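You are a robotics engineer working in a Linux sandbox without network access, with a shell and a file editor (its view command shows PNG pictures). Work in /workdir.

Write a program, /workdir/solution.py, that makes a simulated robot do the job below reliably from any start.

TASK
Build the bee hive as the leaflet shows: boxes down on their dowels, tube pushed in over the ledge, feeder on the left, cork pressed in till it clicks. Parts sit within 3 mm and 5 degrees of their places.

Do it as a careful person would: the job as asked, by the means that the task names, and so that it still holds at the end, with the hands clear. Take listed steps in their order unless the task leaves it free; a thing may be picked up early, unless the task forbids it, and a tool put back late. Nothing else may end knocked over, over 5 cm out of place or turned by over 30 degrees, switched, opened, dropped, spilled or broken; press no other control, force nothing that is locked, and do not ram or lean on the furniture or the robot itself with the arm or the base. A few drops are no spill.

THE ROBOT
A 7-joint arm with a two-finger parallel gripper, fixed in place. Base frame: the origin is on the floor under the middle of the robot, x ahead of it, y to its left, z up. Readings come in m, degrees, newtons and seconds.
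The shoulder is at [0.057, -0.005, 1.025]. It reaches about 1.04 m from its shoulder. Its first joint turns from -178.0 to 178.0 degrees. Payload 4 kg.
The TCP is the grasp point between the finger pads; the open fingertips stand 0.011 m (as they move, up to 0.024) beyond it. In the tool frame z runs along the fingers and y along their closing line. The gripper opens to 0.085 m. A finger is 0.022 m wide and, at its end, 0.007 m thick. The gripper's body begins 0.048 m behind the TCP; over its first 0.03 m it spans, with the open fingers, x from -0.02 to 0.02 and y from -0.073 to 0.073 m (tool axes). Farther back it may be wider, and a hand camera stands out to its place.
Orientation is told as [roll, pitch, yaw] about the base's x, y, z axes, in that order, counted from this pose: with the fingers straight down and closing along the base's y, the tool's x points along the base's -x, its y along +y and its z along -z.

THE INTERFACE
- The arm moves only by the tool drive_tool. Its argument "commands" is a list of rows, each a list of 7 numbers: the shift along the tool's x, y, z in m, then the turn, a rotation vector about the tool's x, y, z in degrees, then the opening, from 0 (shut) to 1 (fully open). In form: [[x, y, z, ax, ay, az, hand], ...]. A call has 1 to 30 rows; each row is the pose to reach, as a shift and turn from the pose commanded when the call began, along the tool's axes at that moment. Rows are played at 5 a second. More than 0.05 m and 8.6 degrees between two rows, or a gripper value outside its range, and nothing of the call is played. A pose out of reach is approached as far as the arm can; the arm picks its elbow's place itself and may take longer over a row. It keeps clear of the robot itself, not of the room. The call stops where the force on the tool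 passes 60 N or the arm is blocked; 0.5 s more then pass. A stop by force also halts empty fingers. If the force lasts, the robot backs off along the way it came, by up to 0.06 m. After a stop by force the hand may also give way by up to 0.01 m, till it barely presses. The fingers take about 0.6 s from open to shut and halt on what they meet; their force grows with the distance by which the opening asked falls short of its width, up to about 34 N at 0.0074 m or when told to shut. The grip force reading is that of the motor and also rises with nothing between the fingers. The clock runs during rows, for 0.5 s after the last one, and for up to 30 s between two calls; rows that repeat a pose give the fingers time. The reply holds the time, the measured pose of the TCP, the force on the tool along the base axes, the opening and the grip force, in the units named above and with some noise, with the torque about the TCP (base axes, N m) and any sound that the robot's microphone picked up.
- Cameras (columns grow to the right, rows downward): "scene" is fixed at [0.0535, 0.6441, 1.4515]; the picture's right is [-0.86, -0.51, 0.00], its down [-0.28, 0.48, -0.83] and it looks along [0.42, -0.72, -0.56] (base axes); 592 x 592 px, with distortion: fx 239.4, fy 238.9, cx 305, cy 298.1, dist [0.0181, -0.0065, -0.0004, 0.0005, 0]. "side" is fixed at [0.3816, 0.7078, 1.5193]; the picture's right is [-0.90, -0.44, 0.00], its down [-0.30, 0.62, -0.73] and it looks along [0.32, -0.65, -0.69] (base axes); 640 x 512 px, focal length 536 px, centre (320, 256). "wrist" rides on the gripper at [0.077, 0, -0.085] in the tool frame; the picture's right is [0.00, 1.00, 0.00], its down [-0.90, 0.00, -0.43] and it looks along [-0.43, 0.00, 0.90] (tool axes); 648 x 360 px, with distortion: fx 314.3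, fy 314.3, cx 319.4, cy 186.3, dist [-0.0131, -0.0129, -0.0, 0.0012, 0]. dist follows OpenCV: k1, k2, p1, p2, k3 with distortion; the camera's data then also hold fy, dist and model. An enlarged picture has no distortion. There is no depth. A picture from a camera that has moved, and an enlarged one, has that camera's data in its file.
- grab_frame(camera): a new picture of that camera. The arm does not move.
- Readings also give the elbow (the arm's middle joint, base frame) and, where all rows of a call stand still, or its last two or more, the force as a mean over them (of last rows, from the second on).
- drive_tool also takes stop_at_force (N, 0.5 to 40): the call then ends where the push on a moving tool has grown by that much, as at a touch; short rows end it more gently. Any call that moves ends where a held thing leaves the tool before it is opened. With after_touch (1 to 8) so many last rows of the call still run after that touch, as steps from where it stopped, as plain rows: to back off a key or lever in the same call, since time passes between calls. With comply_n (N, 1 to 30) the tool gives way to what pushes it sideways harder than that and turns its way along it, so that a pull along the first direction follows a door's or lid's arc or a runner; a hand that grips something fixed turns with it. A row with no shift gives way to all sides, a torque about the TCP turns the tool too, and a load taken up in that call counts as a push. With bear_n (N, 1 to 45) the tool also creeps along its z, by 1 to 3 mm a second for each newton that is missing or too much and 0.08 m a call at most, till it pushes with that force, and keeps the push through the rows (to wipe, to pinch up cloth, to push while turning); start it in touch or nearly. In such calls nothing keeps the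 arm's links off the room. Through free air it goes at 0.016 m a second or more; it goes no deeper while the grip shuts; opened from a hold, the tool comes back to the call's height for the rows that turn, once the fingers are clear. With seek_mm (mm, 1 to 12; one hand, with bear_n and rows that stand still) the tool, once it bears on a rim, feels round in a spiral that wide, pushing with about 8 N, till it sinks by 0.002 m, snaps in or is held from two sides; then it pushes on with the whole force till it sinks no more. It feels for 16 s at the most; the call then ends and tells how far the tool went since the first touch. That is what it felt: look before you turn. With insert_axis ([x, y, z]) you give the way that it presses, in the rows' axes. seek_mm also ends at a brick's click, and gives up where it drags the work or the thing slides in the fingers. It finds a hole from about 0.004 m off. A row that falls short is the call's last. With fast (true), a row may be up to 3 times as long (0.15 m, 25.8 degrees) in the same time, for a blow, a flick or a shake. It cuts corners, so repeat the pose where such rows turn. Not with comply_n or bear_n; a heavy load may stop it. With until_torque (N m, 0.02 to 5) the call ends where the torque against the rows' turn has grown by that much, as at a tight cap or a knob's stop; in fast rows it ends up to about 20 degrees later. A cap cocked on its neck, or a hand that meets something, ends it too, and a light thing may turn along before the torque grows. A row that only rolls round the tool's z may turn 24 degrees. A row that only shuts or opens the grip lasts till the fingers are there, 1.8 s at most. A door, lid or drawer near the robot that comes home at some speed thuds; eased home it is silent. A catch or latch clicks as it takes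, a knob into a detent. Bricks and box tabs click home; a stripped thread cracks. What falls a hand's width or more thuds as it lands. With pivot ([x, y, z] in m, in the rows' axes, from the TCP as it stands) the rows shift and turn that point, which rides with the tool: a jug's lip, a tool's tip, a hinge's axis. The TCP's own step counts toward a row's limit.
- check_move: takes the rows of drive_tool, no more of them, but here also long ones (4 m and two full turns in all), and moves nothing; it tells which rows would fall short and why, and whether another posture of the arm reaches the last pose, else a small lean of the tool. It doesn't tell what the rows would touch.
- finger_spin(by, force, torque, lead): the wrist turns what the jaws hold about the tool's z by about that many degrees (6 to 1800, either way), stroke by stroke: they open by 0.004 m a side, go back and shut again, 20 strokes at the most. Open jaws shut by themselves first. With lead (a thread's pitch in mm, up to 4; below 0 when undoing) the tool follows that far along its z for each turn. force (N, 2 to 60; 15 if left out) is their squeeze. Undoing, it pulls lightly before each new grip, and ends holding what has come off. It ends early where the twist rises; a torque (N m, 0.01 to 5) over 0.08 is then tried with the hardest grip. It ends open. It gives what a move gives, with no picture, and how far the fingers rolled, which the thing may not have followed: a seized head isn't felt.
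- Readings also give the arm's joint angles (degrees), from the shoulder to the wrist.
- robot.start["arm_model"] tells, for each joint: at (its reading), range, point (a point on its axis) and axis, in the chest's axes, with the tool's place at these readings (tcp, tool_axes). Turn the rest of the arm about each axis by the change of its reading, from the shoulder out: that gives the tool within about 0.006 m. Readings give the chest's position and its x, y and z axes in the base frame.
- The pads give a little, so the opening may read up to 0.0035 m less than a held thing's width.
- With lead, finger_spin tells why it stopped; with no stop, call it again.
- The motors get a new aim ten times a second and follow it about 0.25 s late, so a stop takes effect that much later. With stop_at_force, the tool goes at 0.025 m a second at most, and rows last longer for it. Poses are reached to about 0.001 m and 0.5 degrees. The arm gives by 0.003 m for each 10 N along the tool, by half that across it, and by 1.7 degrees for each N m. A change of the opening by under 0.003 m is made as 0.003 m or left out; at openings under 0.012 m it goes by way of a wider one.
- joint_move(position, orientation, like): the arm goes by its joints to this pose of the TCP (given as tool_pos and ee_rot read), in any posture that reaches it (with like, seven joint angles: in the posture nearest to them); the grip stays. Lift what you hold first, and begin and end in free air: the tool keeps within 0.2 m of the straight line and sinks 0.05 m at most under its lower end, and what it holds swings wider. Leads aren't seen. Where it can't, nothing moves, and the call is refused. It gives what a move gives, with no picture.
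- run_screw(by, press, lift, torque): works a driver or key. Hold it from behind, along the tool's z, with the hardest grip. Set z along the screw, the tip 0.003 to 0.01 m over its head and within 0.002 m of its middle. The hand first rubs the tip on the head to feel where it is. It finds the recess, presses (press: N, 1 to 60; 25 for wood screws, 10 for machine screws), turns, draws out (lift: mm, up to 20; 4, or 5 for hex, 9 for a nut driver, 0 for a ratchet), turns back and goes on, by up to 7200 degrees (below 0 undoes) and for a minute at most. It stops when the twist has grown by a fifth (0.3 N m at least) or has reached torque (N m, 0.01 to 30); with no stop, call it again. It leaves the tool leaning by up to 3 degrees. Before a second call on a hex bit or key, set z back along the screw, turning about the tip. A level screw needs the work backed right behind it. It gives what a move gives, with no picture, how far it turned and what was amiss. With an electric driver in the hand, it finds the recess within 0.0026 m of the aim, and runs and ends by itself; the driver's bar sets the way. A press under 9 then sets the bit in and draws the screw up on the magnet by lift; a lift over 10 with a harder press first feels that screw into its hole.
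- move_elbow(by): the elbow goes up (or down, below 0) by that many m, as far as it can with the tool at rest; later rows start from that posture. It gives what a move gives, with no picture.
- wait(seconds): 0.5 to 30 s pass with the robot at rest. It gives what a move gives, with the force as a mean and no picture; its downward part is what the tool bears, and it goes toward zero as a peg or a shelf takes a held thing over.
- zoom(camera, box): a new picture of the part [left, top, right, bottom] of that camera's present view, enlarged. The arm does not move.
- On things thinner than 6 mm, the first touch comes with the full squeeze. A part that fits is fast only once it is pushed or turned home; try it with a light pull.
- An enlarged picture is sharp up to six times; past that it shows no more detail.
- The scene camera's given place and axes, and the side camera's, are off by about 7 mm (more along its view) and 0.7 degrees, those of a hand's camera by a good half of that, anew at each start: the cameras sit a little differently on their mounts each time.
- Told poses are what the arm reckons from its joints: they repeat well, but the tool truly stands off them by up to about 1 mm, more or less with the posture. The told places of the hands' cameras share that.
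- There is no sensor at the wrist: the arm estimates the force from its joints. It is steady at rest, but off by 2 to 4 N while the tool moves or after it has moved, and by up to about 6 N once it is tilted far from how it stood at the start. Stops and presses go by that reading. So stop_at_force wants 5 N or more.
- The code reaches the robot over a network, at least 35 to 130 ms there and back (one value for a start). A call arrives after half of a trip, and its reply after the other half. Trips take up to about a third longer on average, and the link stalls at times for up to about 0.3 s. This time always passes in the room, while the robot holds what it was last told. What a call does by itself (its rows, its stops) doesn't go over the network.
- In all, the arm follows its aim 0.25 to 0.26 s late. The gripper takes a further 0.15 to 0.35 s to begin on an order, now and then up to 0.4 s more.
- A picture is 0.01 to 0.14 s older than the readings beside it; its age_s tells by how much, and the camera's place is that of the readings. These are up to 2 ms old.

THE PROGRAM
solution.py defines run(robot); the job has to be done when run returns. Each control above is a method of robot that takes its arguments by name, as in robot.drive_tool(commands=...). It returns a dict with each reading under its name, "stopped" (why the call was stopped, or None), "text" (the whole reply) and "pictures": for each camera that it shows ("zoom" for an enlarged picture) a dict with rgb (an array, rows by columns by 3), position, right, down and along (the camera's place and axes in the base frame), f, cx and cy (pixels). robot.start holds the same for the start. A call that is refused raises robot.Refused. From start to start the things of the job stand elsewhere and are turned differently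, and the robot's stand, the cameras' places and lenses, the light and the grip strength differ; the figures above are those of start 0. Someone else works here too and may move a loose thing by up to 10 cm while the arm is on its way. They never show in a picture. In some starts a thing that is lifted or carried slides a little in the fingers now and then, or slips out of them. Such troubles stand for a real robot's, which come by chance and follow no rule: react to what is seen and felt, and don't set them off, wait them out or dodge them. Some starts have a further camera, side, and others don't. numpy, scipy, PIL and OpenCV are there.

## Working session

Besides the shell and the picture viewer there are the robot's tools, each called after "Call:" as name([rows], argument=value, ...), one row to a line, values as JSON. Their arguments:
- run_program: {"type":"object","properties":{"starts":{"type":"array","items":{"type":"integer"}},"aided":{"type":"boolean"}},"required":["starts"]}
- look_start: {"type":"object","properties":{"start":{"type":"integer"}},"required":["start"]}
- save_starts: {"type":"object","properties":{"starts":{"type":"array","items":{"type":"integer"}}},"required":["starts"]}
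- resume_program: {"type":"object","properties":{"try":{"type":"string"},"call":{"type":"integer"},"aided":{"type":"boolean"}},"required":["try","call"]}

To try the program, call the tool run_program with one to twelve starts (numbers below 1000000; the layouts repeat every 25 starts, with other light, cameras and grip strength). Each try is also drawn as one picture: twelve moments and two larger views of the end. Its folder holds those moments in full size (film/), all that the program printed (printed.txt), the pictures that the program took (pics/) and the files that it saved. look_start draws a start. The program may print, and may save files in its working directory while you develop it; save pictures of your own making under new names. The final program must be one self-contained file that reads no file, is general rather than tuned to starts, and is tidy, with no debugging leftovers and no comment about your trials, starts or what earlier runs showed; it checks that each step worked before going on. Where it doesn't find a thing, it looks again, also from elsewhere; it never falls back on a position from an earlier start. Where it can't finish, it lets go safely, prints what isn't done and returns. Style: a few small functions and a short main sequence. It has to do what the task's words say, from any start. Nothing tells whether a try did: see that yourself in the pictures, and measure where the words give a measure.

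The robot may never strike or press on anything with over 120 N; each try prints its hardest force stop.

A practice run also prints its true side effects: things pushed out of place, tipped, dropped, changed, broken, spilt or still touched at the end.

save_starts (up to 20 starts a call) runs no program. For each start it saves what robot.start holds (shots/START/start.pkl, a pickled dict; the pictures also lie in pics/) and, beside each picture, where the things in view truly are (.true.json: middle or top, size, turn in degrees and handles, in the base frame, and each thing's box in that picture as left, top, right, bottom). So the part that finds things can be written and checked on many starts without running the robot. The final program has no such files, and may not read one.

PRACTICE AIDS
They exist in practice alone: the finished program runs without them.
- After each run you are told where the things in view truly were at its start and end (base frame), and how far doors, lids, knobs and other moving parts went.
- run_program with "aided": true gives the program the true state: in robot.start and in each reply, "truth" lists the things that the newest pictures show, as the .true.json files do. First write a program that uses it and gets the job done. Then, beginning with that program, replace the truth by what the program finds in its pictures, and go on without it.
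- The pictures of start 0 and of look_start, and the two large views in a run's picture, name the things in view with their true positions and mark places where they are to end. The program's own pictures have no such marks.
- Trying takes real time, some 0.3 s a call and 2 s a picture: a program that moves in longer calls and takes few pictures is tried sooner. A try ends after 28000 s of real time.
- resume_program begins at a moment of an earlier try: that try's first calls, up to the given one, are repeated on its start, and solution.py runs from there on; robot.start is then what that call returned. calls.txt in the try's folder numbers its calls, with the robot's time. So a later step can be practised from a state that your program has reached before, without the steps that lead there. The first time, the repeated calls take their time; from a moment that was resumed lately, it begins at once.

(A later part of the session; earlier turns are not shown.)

View /workdir/tmp/side0.png

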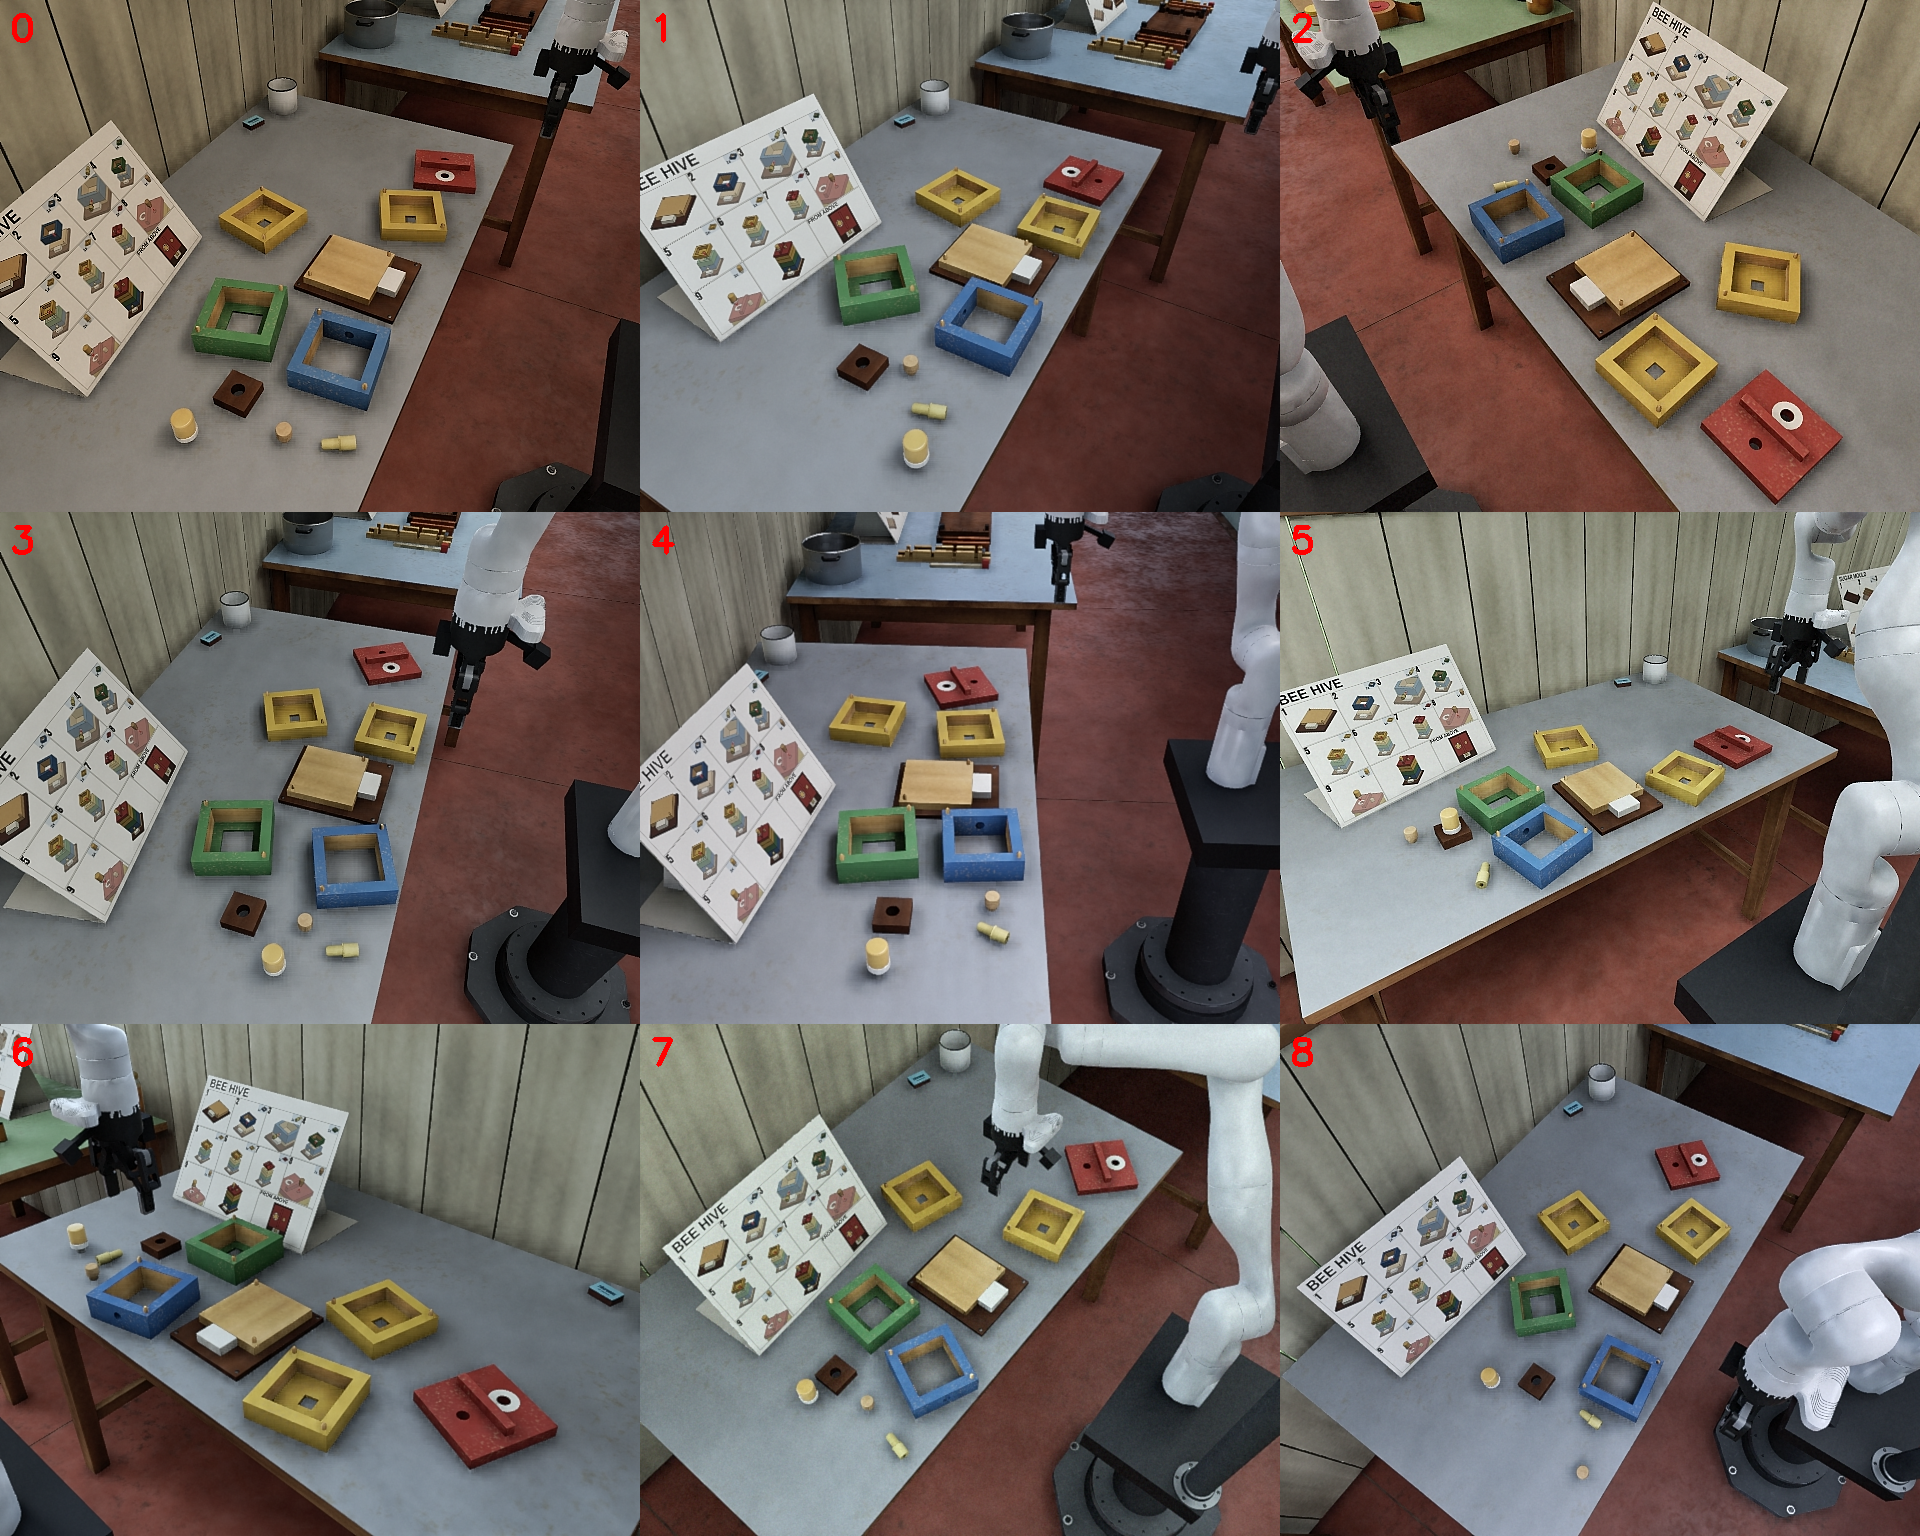

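View /workdir/tmp/side9.png

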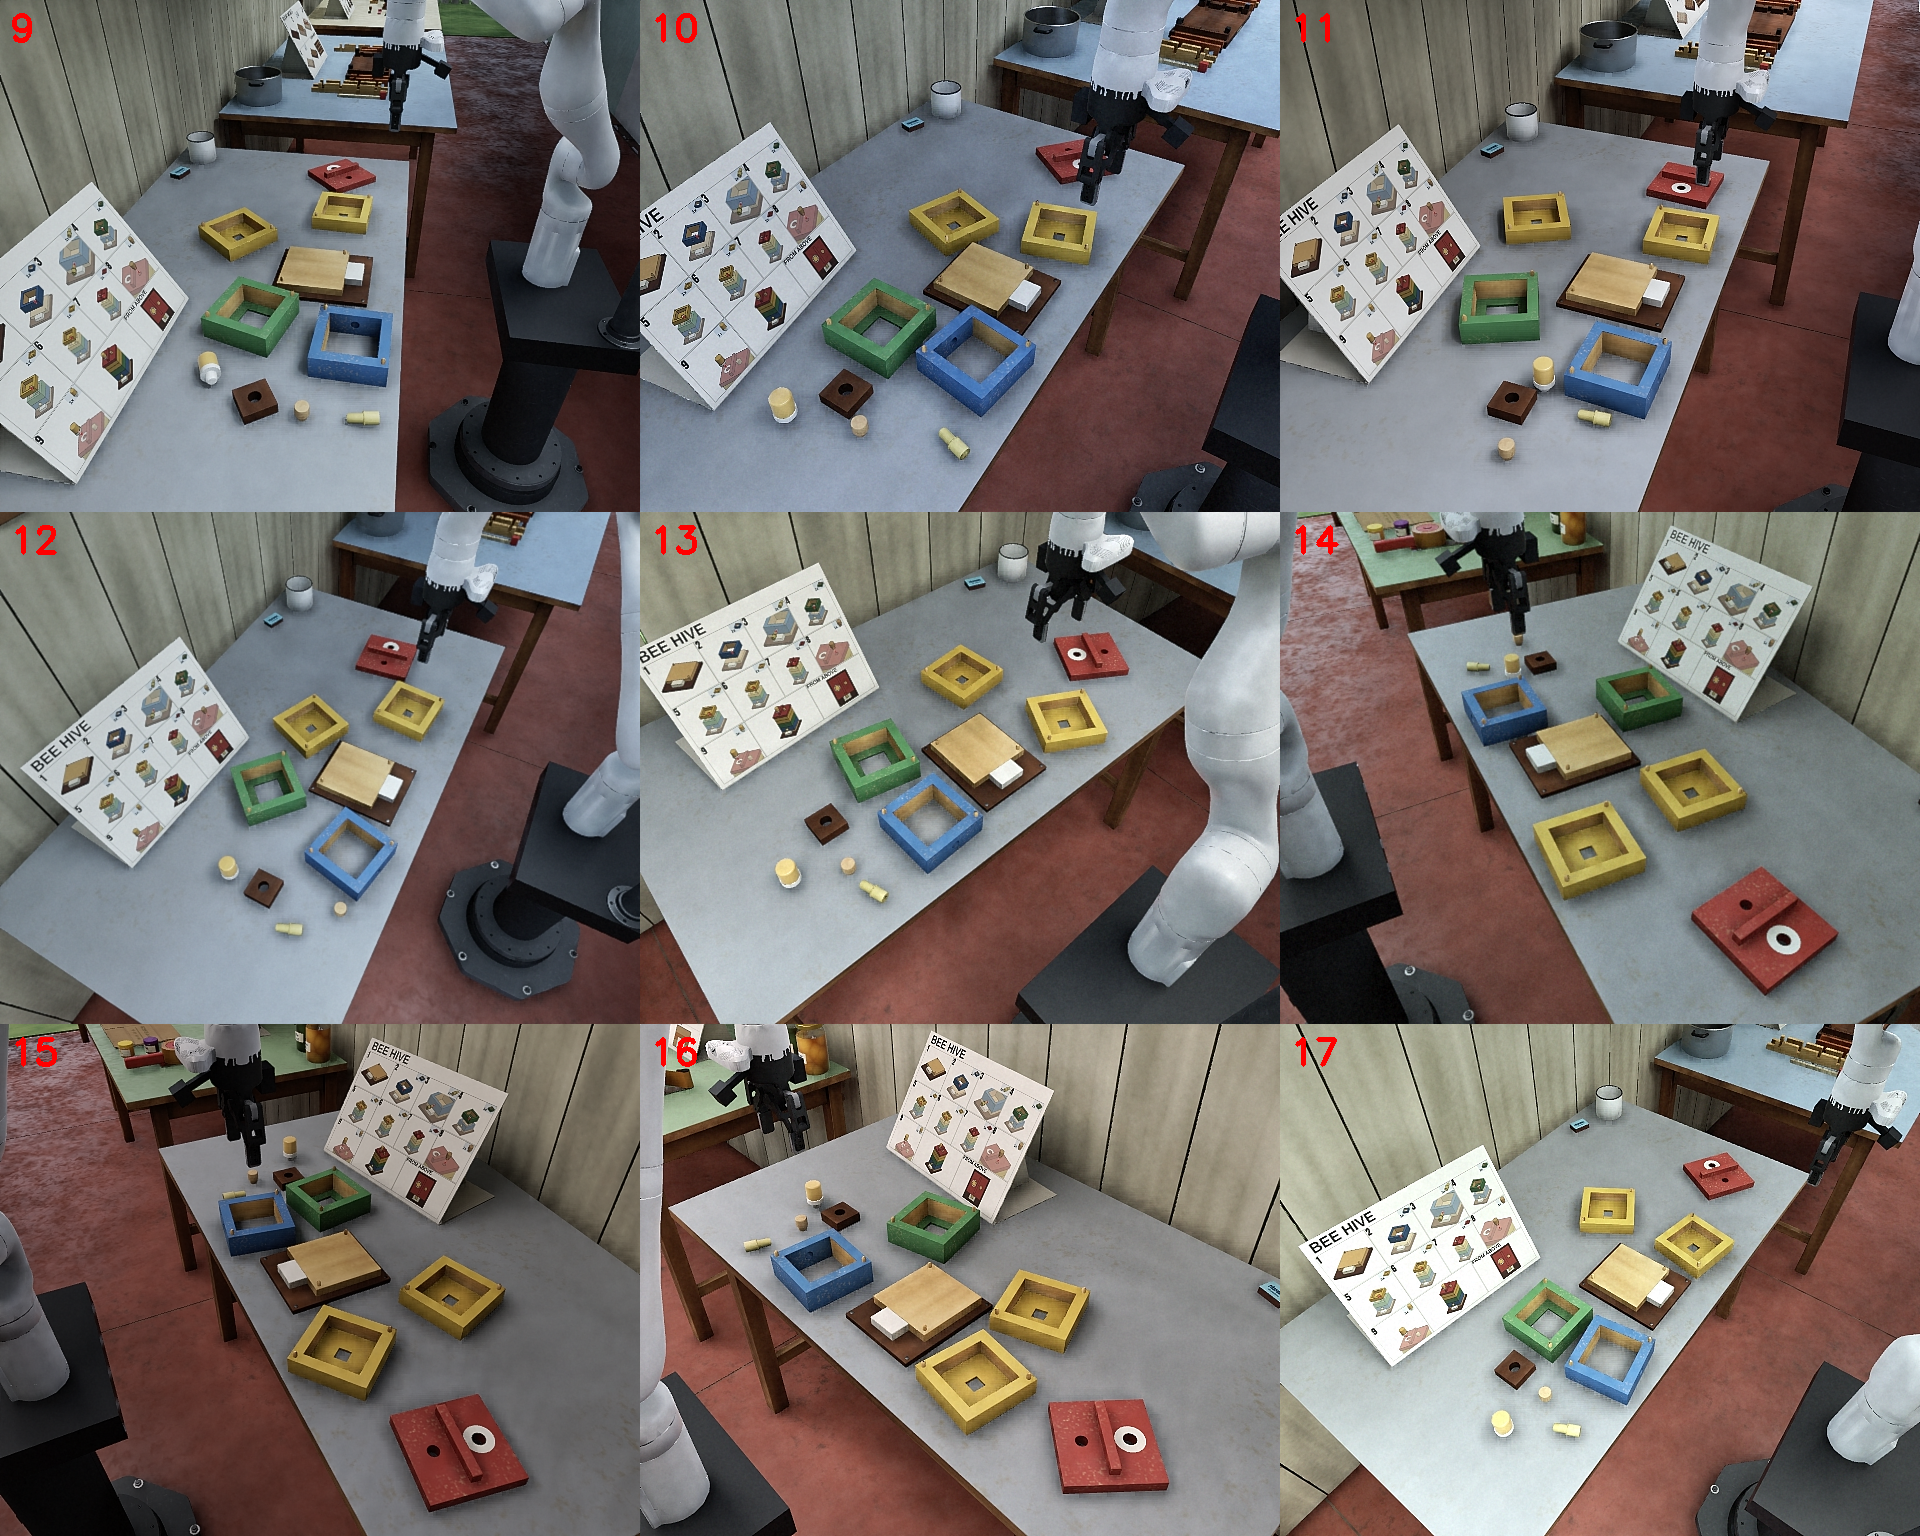

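View /workdir/tmp/side18.png

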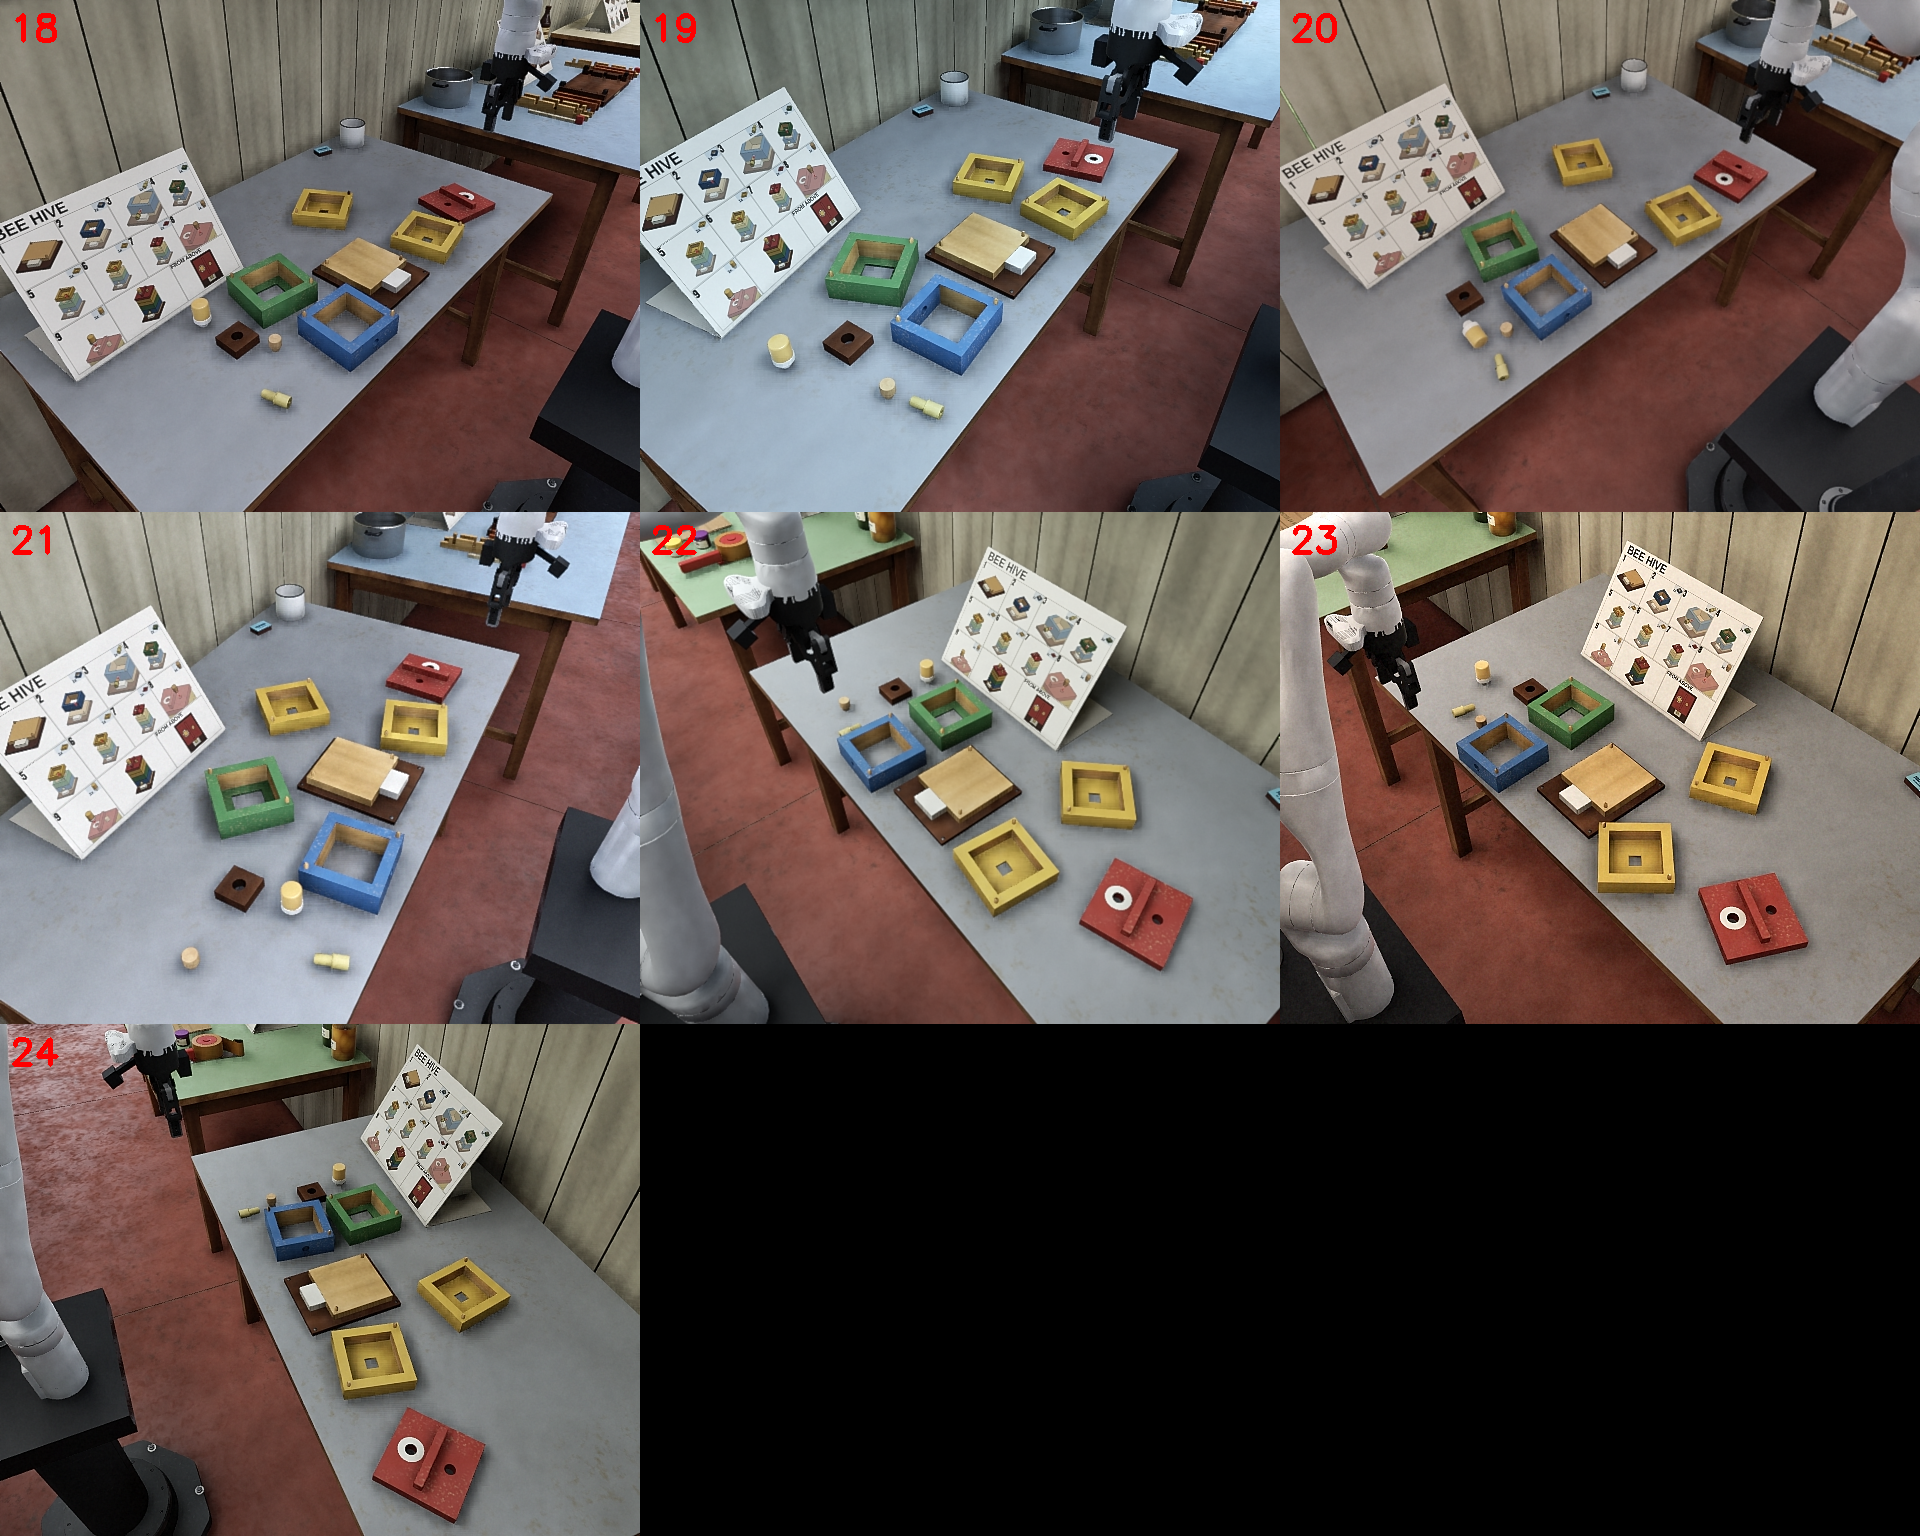

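```bash
cd /workdir; cat > tmp/base.py <<'E'
import numpy as np, cv2, pickle
from scipy.spatial.transform import Rotation as Rot
DOWN = np.diag([-1.0, 1.0, -1.0])
def rot_of(r): return Rot.from_euler('xyz', r['ee_rot'], degrees=True).as_matrix() @ DOWN
def Rz(a): return Rot.from_euler('z', a, degrees=True).as_matrix()
def Ry(a): return Rot.from_euler('y', a, degrees=True).as_matrix()
def Rx(a): return Rot.from_euler('x', a, degrees=True).as_matrix()
class Arm:
    def __init__(s, robot):
        s.robot = robot; s.r = robot.start; s.p = np.array(s.r['tool_pos']); s.R = rot_of(s.r); s.g = 1.0
    def sync(s):
        s.p = np.array(s.r['tool_pos']); s.R = rot_of(s.r)
    def go(s, p=None, R=None, g=None, step=0.04, turn=8.0, hold=0, **kw):
        p = s.p if p is None else np.array(p, float); R = s.R if R is None else R
        if g is not None: s.g = g
        while True:
            d = s.R.T @ (p - s.p); w = Rot.from_matrix(s.R.T @ R).as_rotvec(degrees=True)
            n = max(1, int(np.ceil(max(np.linalg.norm(d) / step, np.linalg.norm(w) / turn))))
            m = min(n, 30 - hold)
            rows = [[*(d * (i + 1) / n), *(w * (i + 1) / n), s.g] for i in range(m)]
            rows += [rows[-1]] * hold
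            s.r = s.robot.drive_tool(commands=[[float(v) for v in r] for r in rows], **kw)
            if s.r['stopped']:
                print('STOPPED', s.r['stopped']); s.sync(); return s.r
            s.p = s.p + s.R @ d * m / n; s.R = s.R @ Rot.from_rotvec(w * m / n, degrees=True).as_matrix()
            if m == n: return s.r
def show(r, tag=''):
    print(tag, {k: r[k] for k in r if k not in ('pictures', 'text', 'truth', 'arm_model', 'chest axes','chest position')}, list(r['pictures']))
def project(c, P):
    d = np.asarray(P, float) - c['position']
    return np.array([c['cx'] + c['f'] * (d @ c['right']) / (d @ c['along']), c['cy'] + c['f'] * (d @ c['down']) / (d @ c['along'])])
CAM = np.array([0.077, 0, -0.085]); LOOK = np.array([-0.43, 0, 0.903])
E
cat tmp/base.py > solution.py; cat >> solution.py <<'E'
def run(robot):
    a = Arm(robot)
    T = robot.start['truth']
    print(T)
    # leaflet
    R = Rz(15) @ Ry(-35) @ DOWN
    show(a.go([0.6, 0.15, 1.05], R), 'leaf')
    print(a.r['text'])
    show(a.go([0.8, 0.22, 1.0], R), 'leaf')
    r = robot.zoom(camera='wrist', box=[108, 0, 540, 240]); show(r)
    print(r['text'])
    print({k: (v if k != 'rgb' else v.shape) for k, v in r['pictures']['zoom'].items()})
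    r = robot.grab_frame(camera='wrist'); show(r)
E
```

```text
(no output)
```

Call:
run_program(starts=[0], aided=true)

```text
start 0: the program ran to its end; ended at 6 s after 4 calls; force stops 0; side effects: none; picture: runs/004_start0/film.png
truly, at the start (base frame, m): blue nest box middle [0.596, 0.2, 0.77], turned 6.0 degrees; green brood box middle [0.793, 0.2, 0.77], turned 106.0 degrees; yellow honey box middle [0.616, -0.23, 0.763], turned 23.0 degrees; yellow honey box middle [0.908, -0.071, 0.763], turned -13.0 degrees; red hive lid middle [0.601, -0.442, 0.759], turned -73.0 degrees; syrup feeder middle [0.754, 0.426, 0.77], turned -166.0 degrees; bamboo entrance tube middle [0.535, 0.337, 0.75], turned -60.0 degrees; cork middle [0.617, 0.361, 0.755], turned -57.0 degrees
truly, at the end (base frame, m): blue nest box middle [0.596, 0.2, 0.77], turned 6.0 degrees; green brood box middle [0.793, 0.2, 0.77], turned 106.0 degrees; yellow honey box middle [0.616, -0.23, 0.763], turned 23.0 degrees; yellow honey box middle [0.908, -0.071, 0.763], turned -13.0 degrees; red hive lid middle [0.601, -0.442, 0.759], turned -73.0 degrees; syrup feeder middle [0.754, 0.426, 0.77], turned -166.0 degrees; bamboo entrance tube middle [0.535, 0.337, 0.75], turned -60.0 degrees; cork middle [0.617, 0.361, 0.755], turned -57.0 degrees; feeder block middle [0.72, 0.33, 0.751], turned -90.0 degrees; leaflet middle [1.071, 0.25, 0.873], turned -81.0 degrees
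': 0, 'foot_top_z': [0.74, 0.801]}, {'name': 'yellow honey box', 'centre': [0.616, -0.23, 0.763], 'size': [0.14, 0.14, 0.046], 'yaw': 23.0, 'tilt': 0, 'foot_top_z': [0.74, 0.786]}, {'name': 'yellow honey box', 'centre': [0.908, -0.071, 0.763], 'size': [0.14, 0.14, 0.046], 'yaw': -13.0, 'tilt': 0, 'foot_top_z': [0.74, 0.786]}, {'name': 'red hive lid', 'centre': [0.601, -0.442, 0.759], 'size': [0.148, 0.148, 0.038], 'yaw': -73.0, 'tilt': 0, 'foot_top_z': [0.74, 0.778]}, {'name': 'syrup feeder', 'centre': [0.754, 0.426, 0.77], 'size': [0.036, 0.036, 0.06], 'yaw': -166.0, 'tilt': 0, 'foot_top_z': [0.74, 0.8]}, {'name': 'bamboo entrance tube', 'centre': [0.535, 0.337, 0.75], 'size': [0.022, 0.052, 0.022], 'yaw': -60.0, 'tilt': 15, 'foot_top_z': [0.737, 0.764]}, {'name': 'cork', 'centre': [0.617, 0.361, 0.755], 'size': [0.025, 0.025, 0.03], 'yaw': -57.0, 'tilt': 0, 'foot_top_z': [0.74, 0.77]}]
leaf {'stopped': None, 'time': 3.3, 'tool_pos': [0.5998, 0.1502, 1.0506], 'ee_rot': [-0.2, -35.0, 15.0], 'wrist_force': [0.3, -1.0, 0.9], 'ft_torque': [0.05, 0.06, 0.19], 'grip_width': 0.0851, 'gripper_force': 0.0, 'joint angles': [24.1, 13.2, 10.3, 101.5, -4.4, 30.6, -176.7], 'elbow': [0.1507, 0.035, 1.4338], "joints allow a turn about the tool's z of": [50.0, -360.0]} []
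time: 3.3
tool_pos: [0.5998, 0.1502, 1.0506]
ee_rot: [-0.2, -35.0, 15.0]
wrist_force: [0.3, -1.0, 0.9]
ft_torque: [0.05, 0.06, 0.19]
grip_width: 0.0851
gripper_force: 0.0
joint angles: [24.1, 13.2, 10.3, 101.5, -4.4, 30.6, -176.7]
elbow: [0.1507, 0.035, 1.4338]
joints allow a turn about the tool's z of: [50.0, -360.0]
chest position: [-0.0002, 0.0001, 1.0246]
chest axes: [[1.0, 0.0, 0.0], [0.0, 1.0, 0.0], [0.0, 0.0, 1.0]]
leaf {'stopped': None, 'time': 5.2, 'tool_pos': [0.7998, 0.2201, 1.0009], 'ee_rot': [-0.2, -34.9, 15.0], 'wrist_force': [-0.4, -1.1, 1.6], 'ft_torque': [0.02, 0.13, 0.16], 'grip_width': 0.0851, 'gripper_force': 0.2, 'joint angles': [27.9, 44.4, 23.8, 61.0, -23.5, 43.2, -168.3], 'elbow': [0.325, 0.133, 1.324], "joints allow a turn about the tool's z of": [20.0, -360.0]} []
 {'stopped': None, '1.47 times; it has an f, cx and cy of its own': ''} ['zoom']
1.47 times; it has an f, cx and cy of its own
{'position': array([0.6925, 0.1914, 1.0255]), 'right': array([-0.2576,  0.9663, -0.0018]), 'down': array([0.4761, 0.1285, 0.8699]), 'along': array([ 0.8409,  0.2232, -0.4932]), 'f': 461.5, 'cx': 317.8, 'cy': 279.5, 'age_s': 0.043, 'rgb': (359, 648, 3)}
 {'stopped': None, 'taken': ''} ['wrist']
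```

```bash
cd /workdir; ls -R runs/004_start0; cat runs/004_start0/calls.txt
```

```text
runs/004_start0:
calls.txt
film
film.png
pics
printed.txt
solution.py

runs/004_start0/film:
00_0s.png
01_0s.png
02_0s.png
03_5s.png
04_5s.png
05_5s.png
06_5s.png
07_5s.png
08_5s.png
09_6s.png
10_6s.png
11_6s.png

runs/004_start0/pics:
000_scene.json
000_scene.png
000_side.json
000_side.png
000_wrist.json
000_wrist.png
004_zoom.json
004_zoom.png
005_wrist.json
005_wrist.png
1 3.3 s drive_tool
2 5.2 s drive_tool
3 5.3 s zoom
4 5.5 s grab_frame
```

View /workdir/runs/004_start0/pics/005_wrist.png

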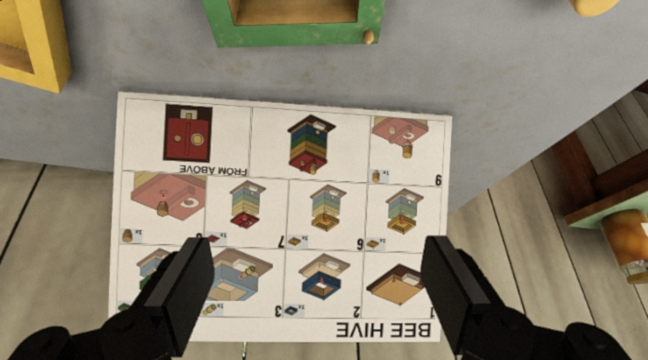

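```bash
cd /workdir; cat tmp/base.py > solution.py; cat >> solution.py <<'E'
def zoom_at(robot, P, size, name, cam=None):
    c = cam
    u = project(c, P); dist = (np.array(P) - c['position']) @ c['along']
    h = c['f'] * size / dist / 2
    box = [max(0,u[0] - h * 1.8), max(0,u[1] - h), min(648,u[0] + h * 1.8), min(360,u[1] + h)]
    r = robot.zoom(camera='wrist', box=[int(v) for v in box])
    cv2.imwrite(name + '.png', r['pictures']['zoom']['rgb'][..., ::-1])
def camof(a):
    return dict(position=a.p + a.R @ CAM, right=a.R @ [0, 1, 0], down=a.R @ [-0.903, 0, -0.43], along=a.R @ LOOK, f=314.3, cx=319.4, cy=186.3)
def run(robot):
    a = Arm(robot)
    R = Rz(12) @ Ry(-50) @ DOWN
    a.go([0.6, 0.15, 1.05], R)
    a.go([0.82, 0.2, 1.04], R)
    r = robot.grab_frame(camera='wrist')
    for i,(x,y) in enumerate([(130,20),(300,20),(130,110),(300,110),(130,190),(300,190)]):
        r = robot.zoom(camera='wrist', box=[x, y, x+180, y+100])
        cv2.imwrite(f'leaf{i}.png', r['pictures']['zoom']['rgb'][::-1, ::-1, ::-1])
    a.go([0.6, 0.15, 1.05], DOWN)
    for name, P, size in [('floor', [0.63, -0.02, 0.76], 0.22), ('blue', [0.596, 0.2, 0.77], 0.2), ('green', [0.793, 0.2, 0.77], 0.2), ('feeder', [0.754, 0.426, 0.77], 0.09), ('cork', [0.617, 0.361, 0.755], 0.06), ('tube', [0.535, 0.337, 0.75], 0.07), ('yellow', [0.616, -0.23, 0.763], 0.2), ('lid', [0.601, -0.442, 0.759], 0.2)]:
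        a.go([P[0] - 0.06, P[1], 0.95 if size > 0.1 else 0.88], DOWN, hold=1)
        zoom_at(robot, P, size, name, camof(a))
        a.go(a.p + [0, 0, 0.05])
E
```

```text
(no output)
```

Call:
run_program(starts=[0])

```text
start 0: the program ran to its end; ended at 36 s after 34 calls; force stops 0; side effects: none; picture: runs/005_start0/film.png
truly, at the start (base frame, m): blue nest box middle [0.596, 0.2, 0.77], turned 6.0 degrees; green brood box middle [0.793, 0.2, 0.77], turned 106.0 degrees; yellow honey box middle [0.616, -0.23, 0.763], turned 23.0 degrees; yellow honey box middle [0.908, -0.071, 0.763], turned -13.0 degrees; red hive lid middle [0.601, -0.442, 0.759], turned -73.0 degrees; syrup feeder middle [0.754, 0.426, 0.77], turned -166.0 degrees; bamboo entrance tube middle [0.535, 0.337, 0.75], turned -60.0 degrees; cork middle [0.617, 0.361, 0.755], turned -57.0 degrees
truly, at the end (base frame, m): blue nest box middle [0.596, 0.2, 0.77], turned 6.0 degrees; green brood box middle [0.793, 0.2, 0.77], turned 106.0 degrees; yellow honey box middle [0.616, -0.23, 0.763], turned 23.0 degrees; yellow honey box middle [0.908, -0.071, 0.763], turned -13.0 degrees; red hive lid middle [0.601, -0.442, 0.759], turned -73.0 degrees; syrup feeder middle [0.754, 0.426, 0.77], turned -166.0 degrees; bamboo entrance tube middle [0.535, 0.337, 0.75], turned -60.0 degrees; cork middle [0.617, 0.361, 0.755], turned -57.0 degrees
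```

```bash
cd /workdir; cat > tmp/grid.py <<'E'
import sys, cv2, numpy as np
out, cols, *fs = sys.argv[1:]
cols=int(cols)
sc=1.0
if fs[0].startswith('x'): sc=float(fs[0][1:]); fs=fs[1:]
ims=[cv2.imread(f) for f in fs]
ims=[cv2.resize(i,None,fx=sc,fy=sc,interpolation=cv2.INTER_AREA if sc<1 else cv2.INTER_CUBIC) if sc!=1 else i for i in ims]
H=max(i.shape[0] for i in ims); W=max(i.shape[1] for i in ims)
rows=(len(ims)+cols-1)//cols
m=np.zeros((rows*H,cols*W,3),np.uint8)
for k,i in enumerate(ims):
    m[k//cols*H:k//cols*H+i.shape[0],k%cols*W:k%cols*W+i.shape[1]]=i
    cv2.putText(m,fs[k].split('/')[-1][:-4],(k%cols*W+3,k//cols*H+12),0,0.42,(255,0,255),1)
cv2.imwrite(out,m)
E
D=runs/005_start0; python3 tmp/grid.py tmp/a.png 2 $D/leaf5.png $D/leaf4.png $D/leaf3.png $D/leaf2.png $D/leaf1.png $D/leaf0.png;  python3 tmp/grid.py tmp/b.png 2 $D/{floor,blue,green,yellow,lid,feeder,cork,tube}.png
```

```text
(no output)
```

View /workdir/tmp/a.png

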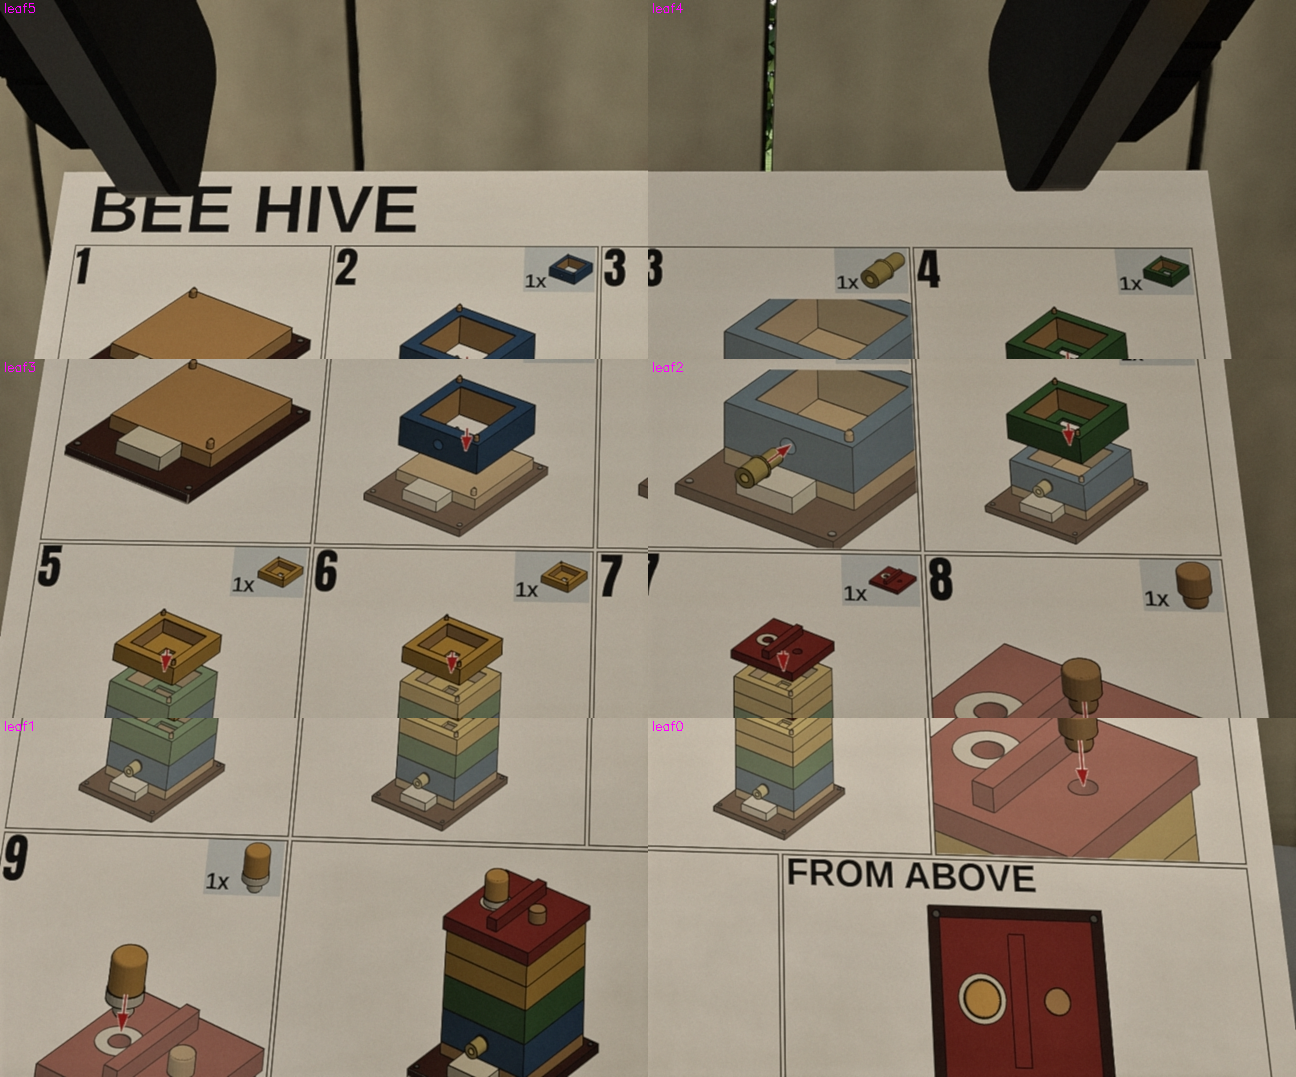

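View /workdir/tmp/b.png

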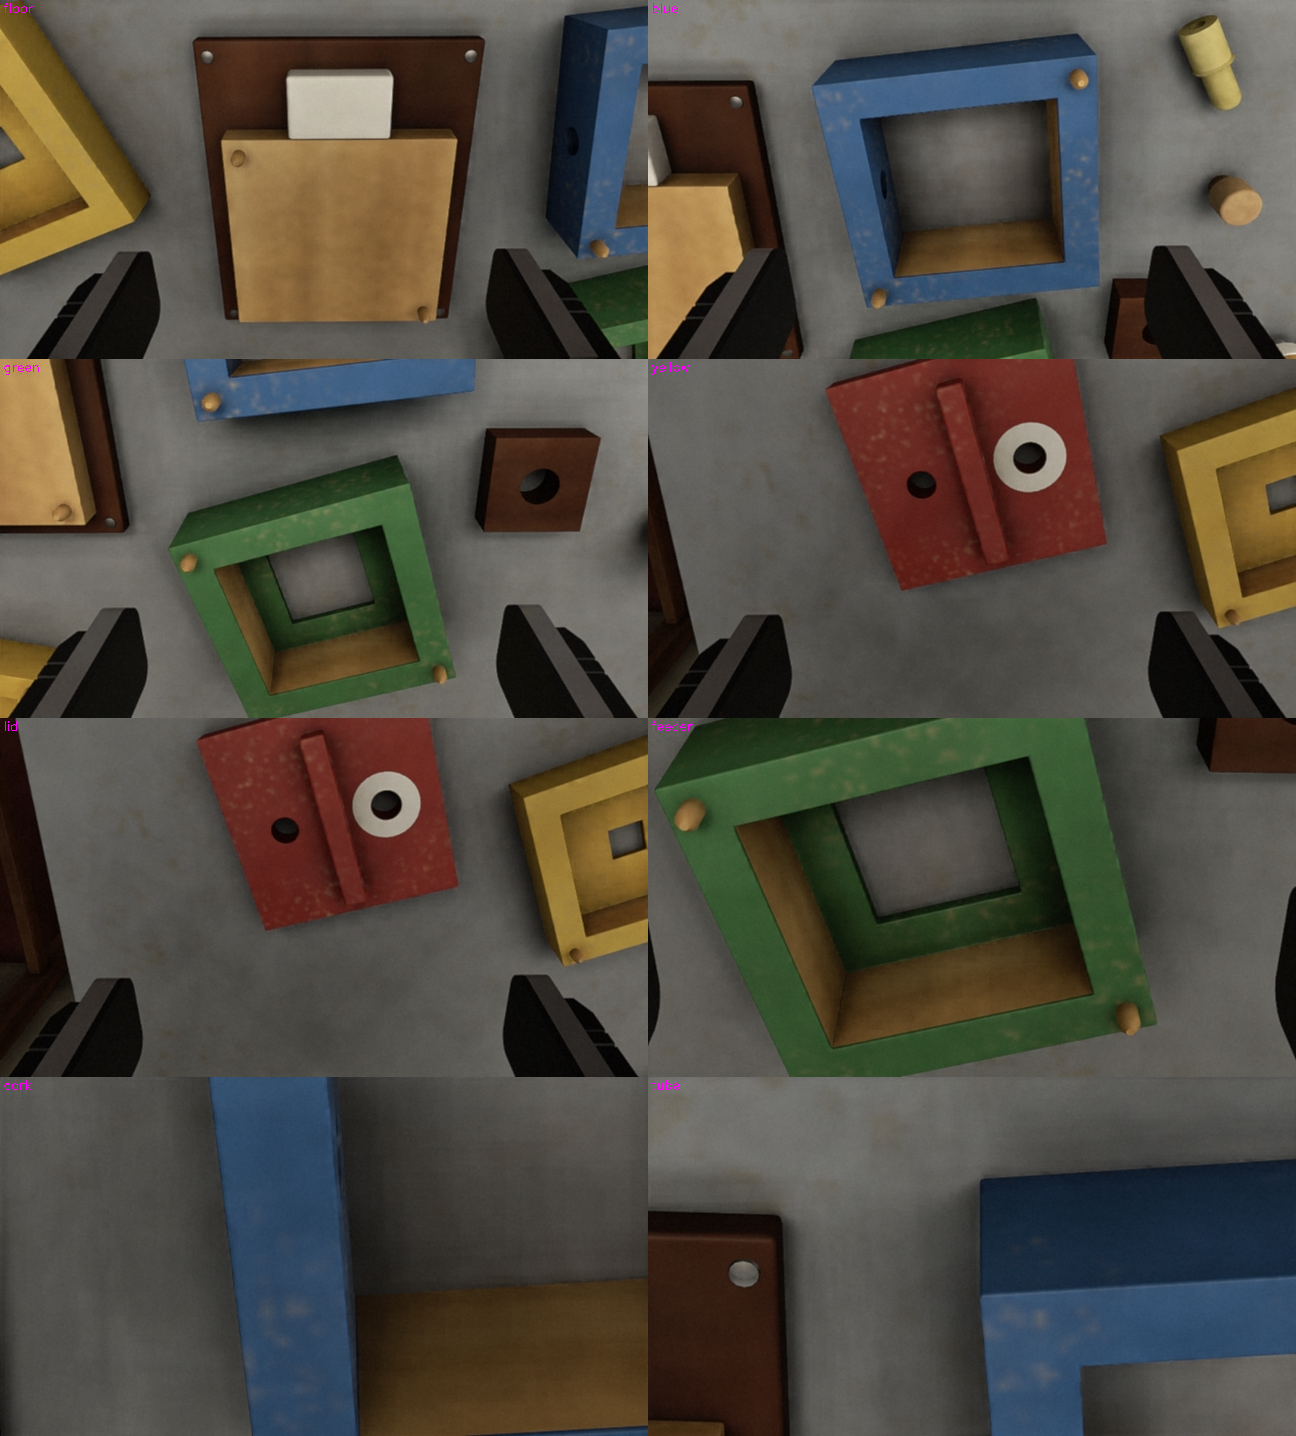

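```bash
cd /workdir; D=runs/005_start0; cat $D/printed.txt; cat $D/calls.txt | tr '\n' ';'; for f in $D/pics/0[12]*_zoom.json $D/pics/03*_zoom.json; do echo $f; cut -c1-200 $f; echo; done
```

```text
1 3.6 s drive_tool;2 5.5 s drive_tool;3 5.6 s grab_frame;4 5.8 s zoom;5 6.0 s zoom;6 6.1 s zoom;7 6.3 s zoom;8 6.5 s zoom;9 6.6 s zoom;10 8.7 s drive_tool;11 10.6 s drive_tool;12 10.7 s zoom;13 11.8 s drive_tool;14 13.9 s drive_tool;15 14.0 s zoom;16 15.1 s drive_tool;17 17.3 s drive_tool;18 17.5 s zoom;19 18.4 s drive_tool;20 19.4 s drive_tool;21 19.5 s zoom;22 20.4 s drive_tool;23 22.4 s drive_tool;24 22.5 s zoom;25 23.6 s drive_tool;26 25.0 s drive_tool;27 25.2 s zoom;28 26.2 s drive_tool;29 30.4 s drive_tool;30 30.6 s zoom;31 32.5 s drive_tool;32 33.9 s drive_tool;33 34.0 s zoom;34 35.5 s drive_tool;runs/005_start0/pics/010_zoom.json
{"position": [0.7086, 0.1758, 1.0357], "right": [-0.2101, 0.9776, -0.0005], "down": [0.2432, 0.0528, 0.9685], "along": [0.9469, 0.2034, -0.2489], "f": 1122.8, "cx": 70.6, "cy": -13.3, "age_s": 0.049}

runs/005_start0/pics/014_zoom.json
{"position": [0.4932, -0.0206, 1.0351], "right": [-0.0019, 1.0, 0.0015], "down": [0.901, 0.0011, 0.4338], "along": [0.4338, 0.0022, -0.901], "f": 495.4, "cx": 326.2, "cy": 171.2, "age_s": 0.039}

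runs/005_start0/pics/017_zoom.json
{"position": [0.4594, 0.1998, 1.0348], "right": [-0.0022, 1.0, 0.0001], "down": [0.902, 0.0019, 0.4316], "along": [0.4316, 0.001, -0.902], "f": 530.6, "cx": 325.3, "cy": 162.9, "age_s": 0.044}

runs/005_start0/pics/021_zoom.json
{"position": [0.6065, 0.1999, 1.0477], "right": [-0.0022, 1.0, 0.0009], "down": [0.9026, 0.0016, 0.4305], "along": [0.4305, 0.0018, -0.9026], "f": 530.6, "cx": 325.3, "cy": 162.9, "age_s": 0.038}

runs/005_start0/pics/024_zoom.json
{"position": [0.6018, 0.2122, 1.0494], "right": [-0.0245, 0.9997, -0.0053], "down": [0.9013, 0.0244, 0.4324], "along": [0.4324, 0.0059, -0.9017], "f": 937.0, "cx": 325.6, "cy": 21.6, "age_s": 0.039}

runs/005_start0/pics/028_zoom.json
{"position": [0.4654, 0.1428, 1.0069], "right": [-0.037, 0.9993, -0.0099], "down": [0.9005, 0.0376, 0.4331], "along": [0.4332, 0.0071, -0.9012], "f": 1482.8, "cx": 326.1, "cy": -17.5, "age_s": 0.022}

runs/005_start0/pics/031_zoom.json
{"position": [0.3849, 0.1162, 1.0069], "right": [-0.0376, 0.9992, -0.01], "down": [0.9005, 0.0382, 0.4333], "along": [0.4334, 0.0073, -0.9012], "f": 1295.9, "cx": 325.9, "cy": 21.6, "age_s": 0.018}

runs/005_start0/pics/035_zoom.json
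{"position": [0.4857, -0.4467, 1.0828], "right": [-0.0371, 0.9993, -0.01], "down": [0.9007, 0.0377, 0.4327], "along": [0.4327, 0.0071, -0.9015], "f": 542.5, "cx": 325.4, "cy": 167.8, "age_s": 0.038}

runs/005_start0/pics/038_zoom.json
{"position": [0.4824, -0.45, 1.113], "right": [-0.0362, 0.9992, -0.0153], "down": [0.8962, 0.0392, 0.4419], "along": [0.4422, 0.0023, -0.8969], "f": 548.0, "cx": 326.3, "cy": 171.3, "age_s": 0.032}
```

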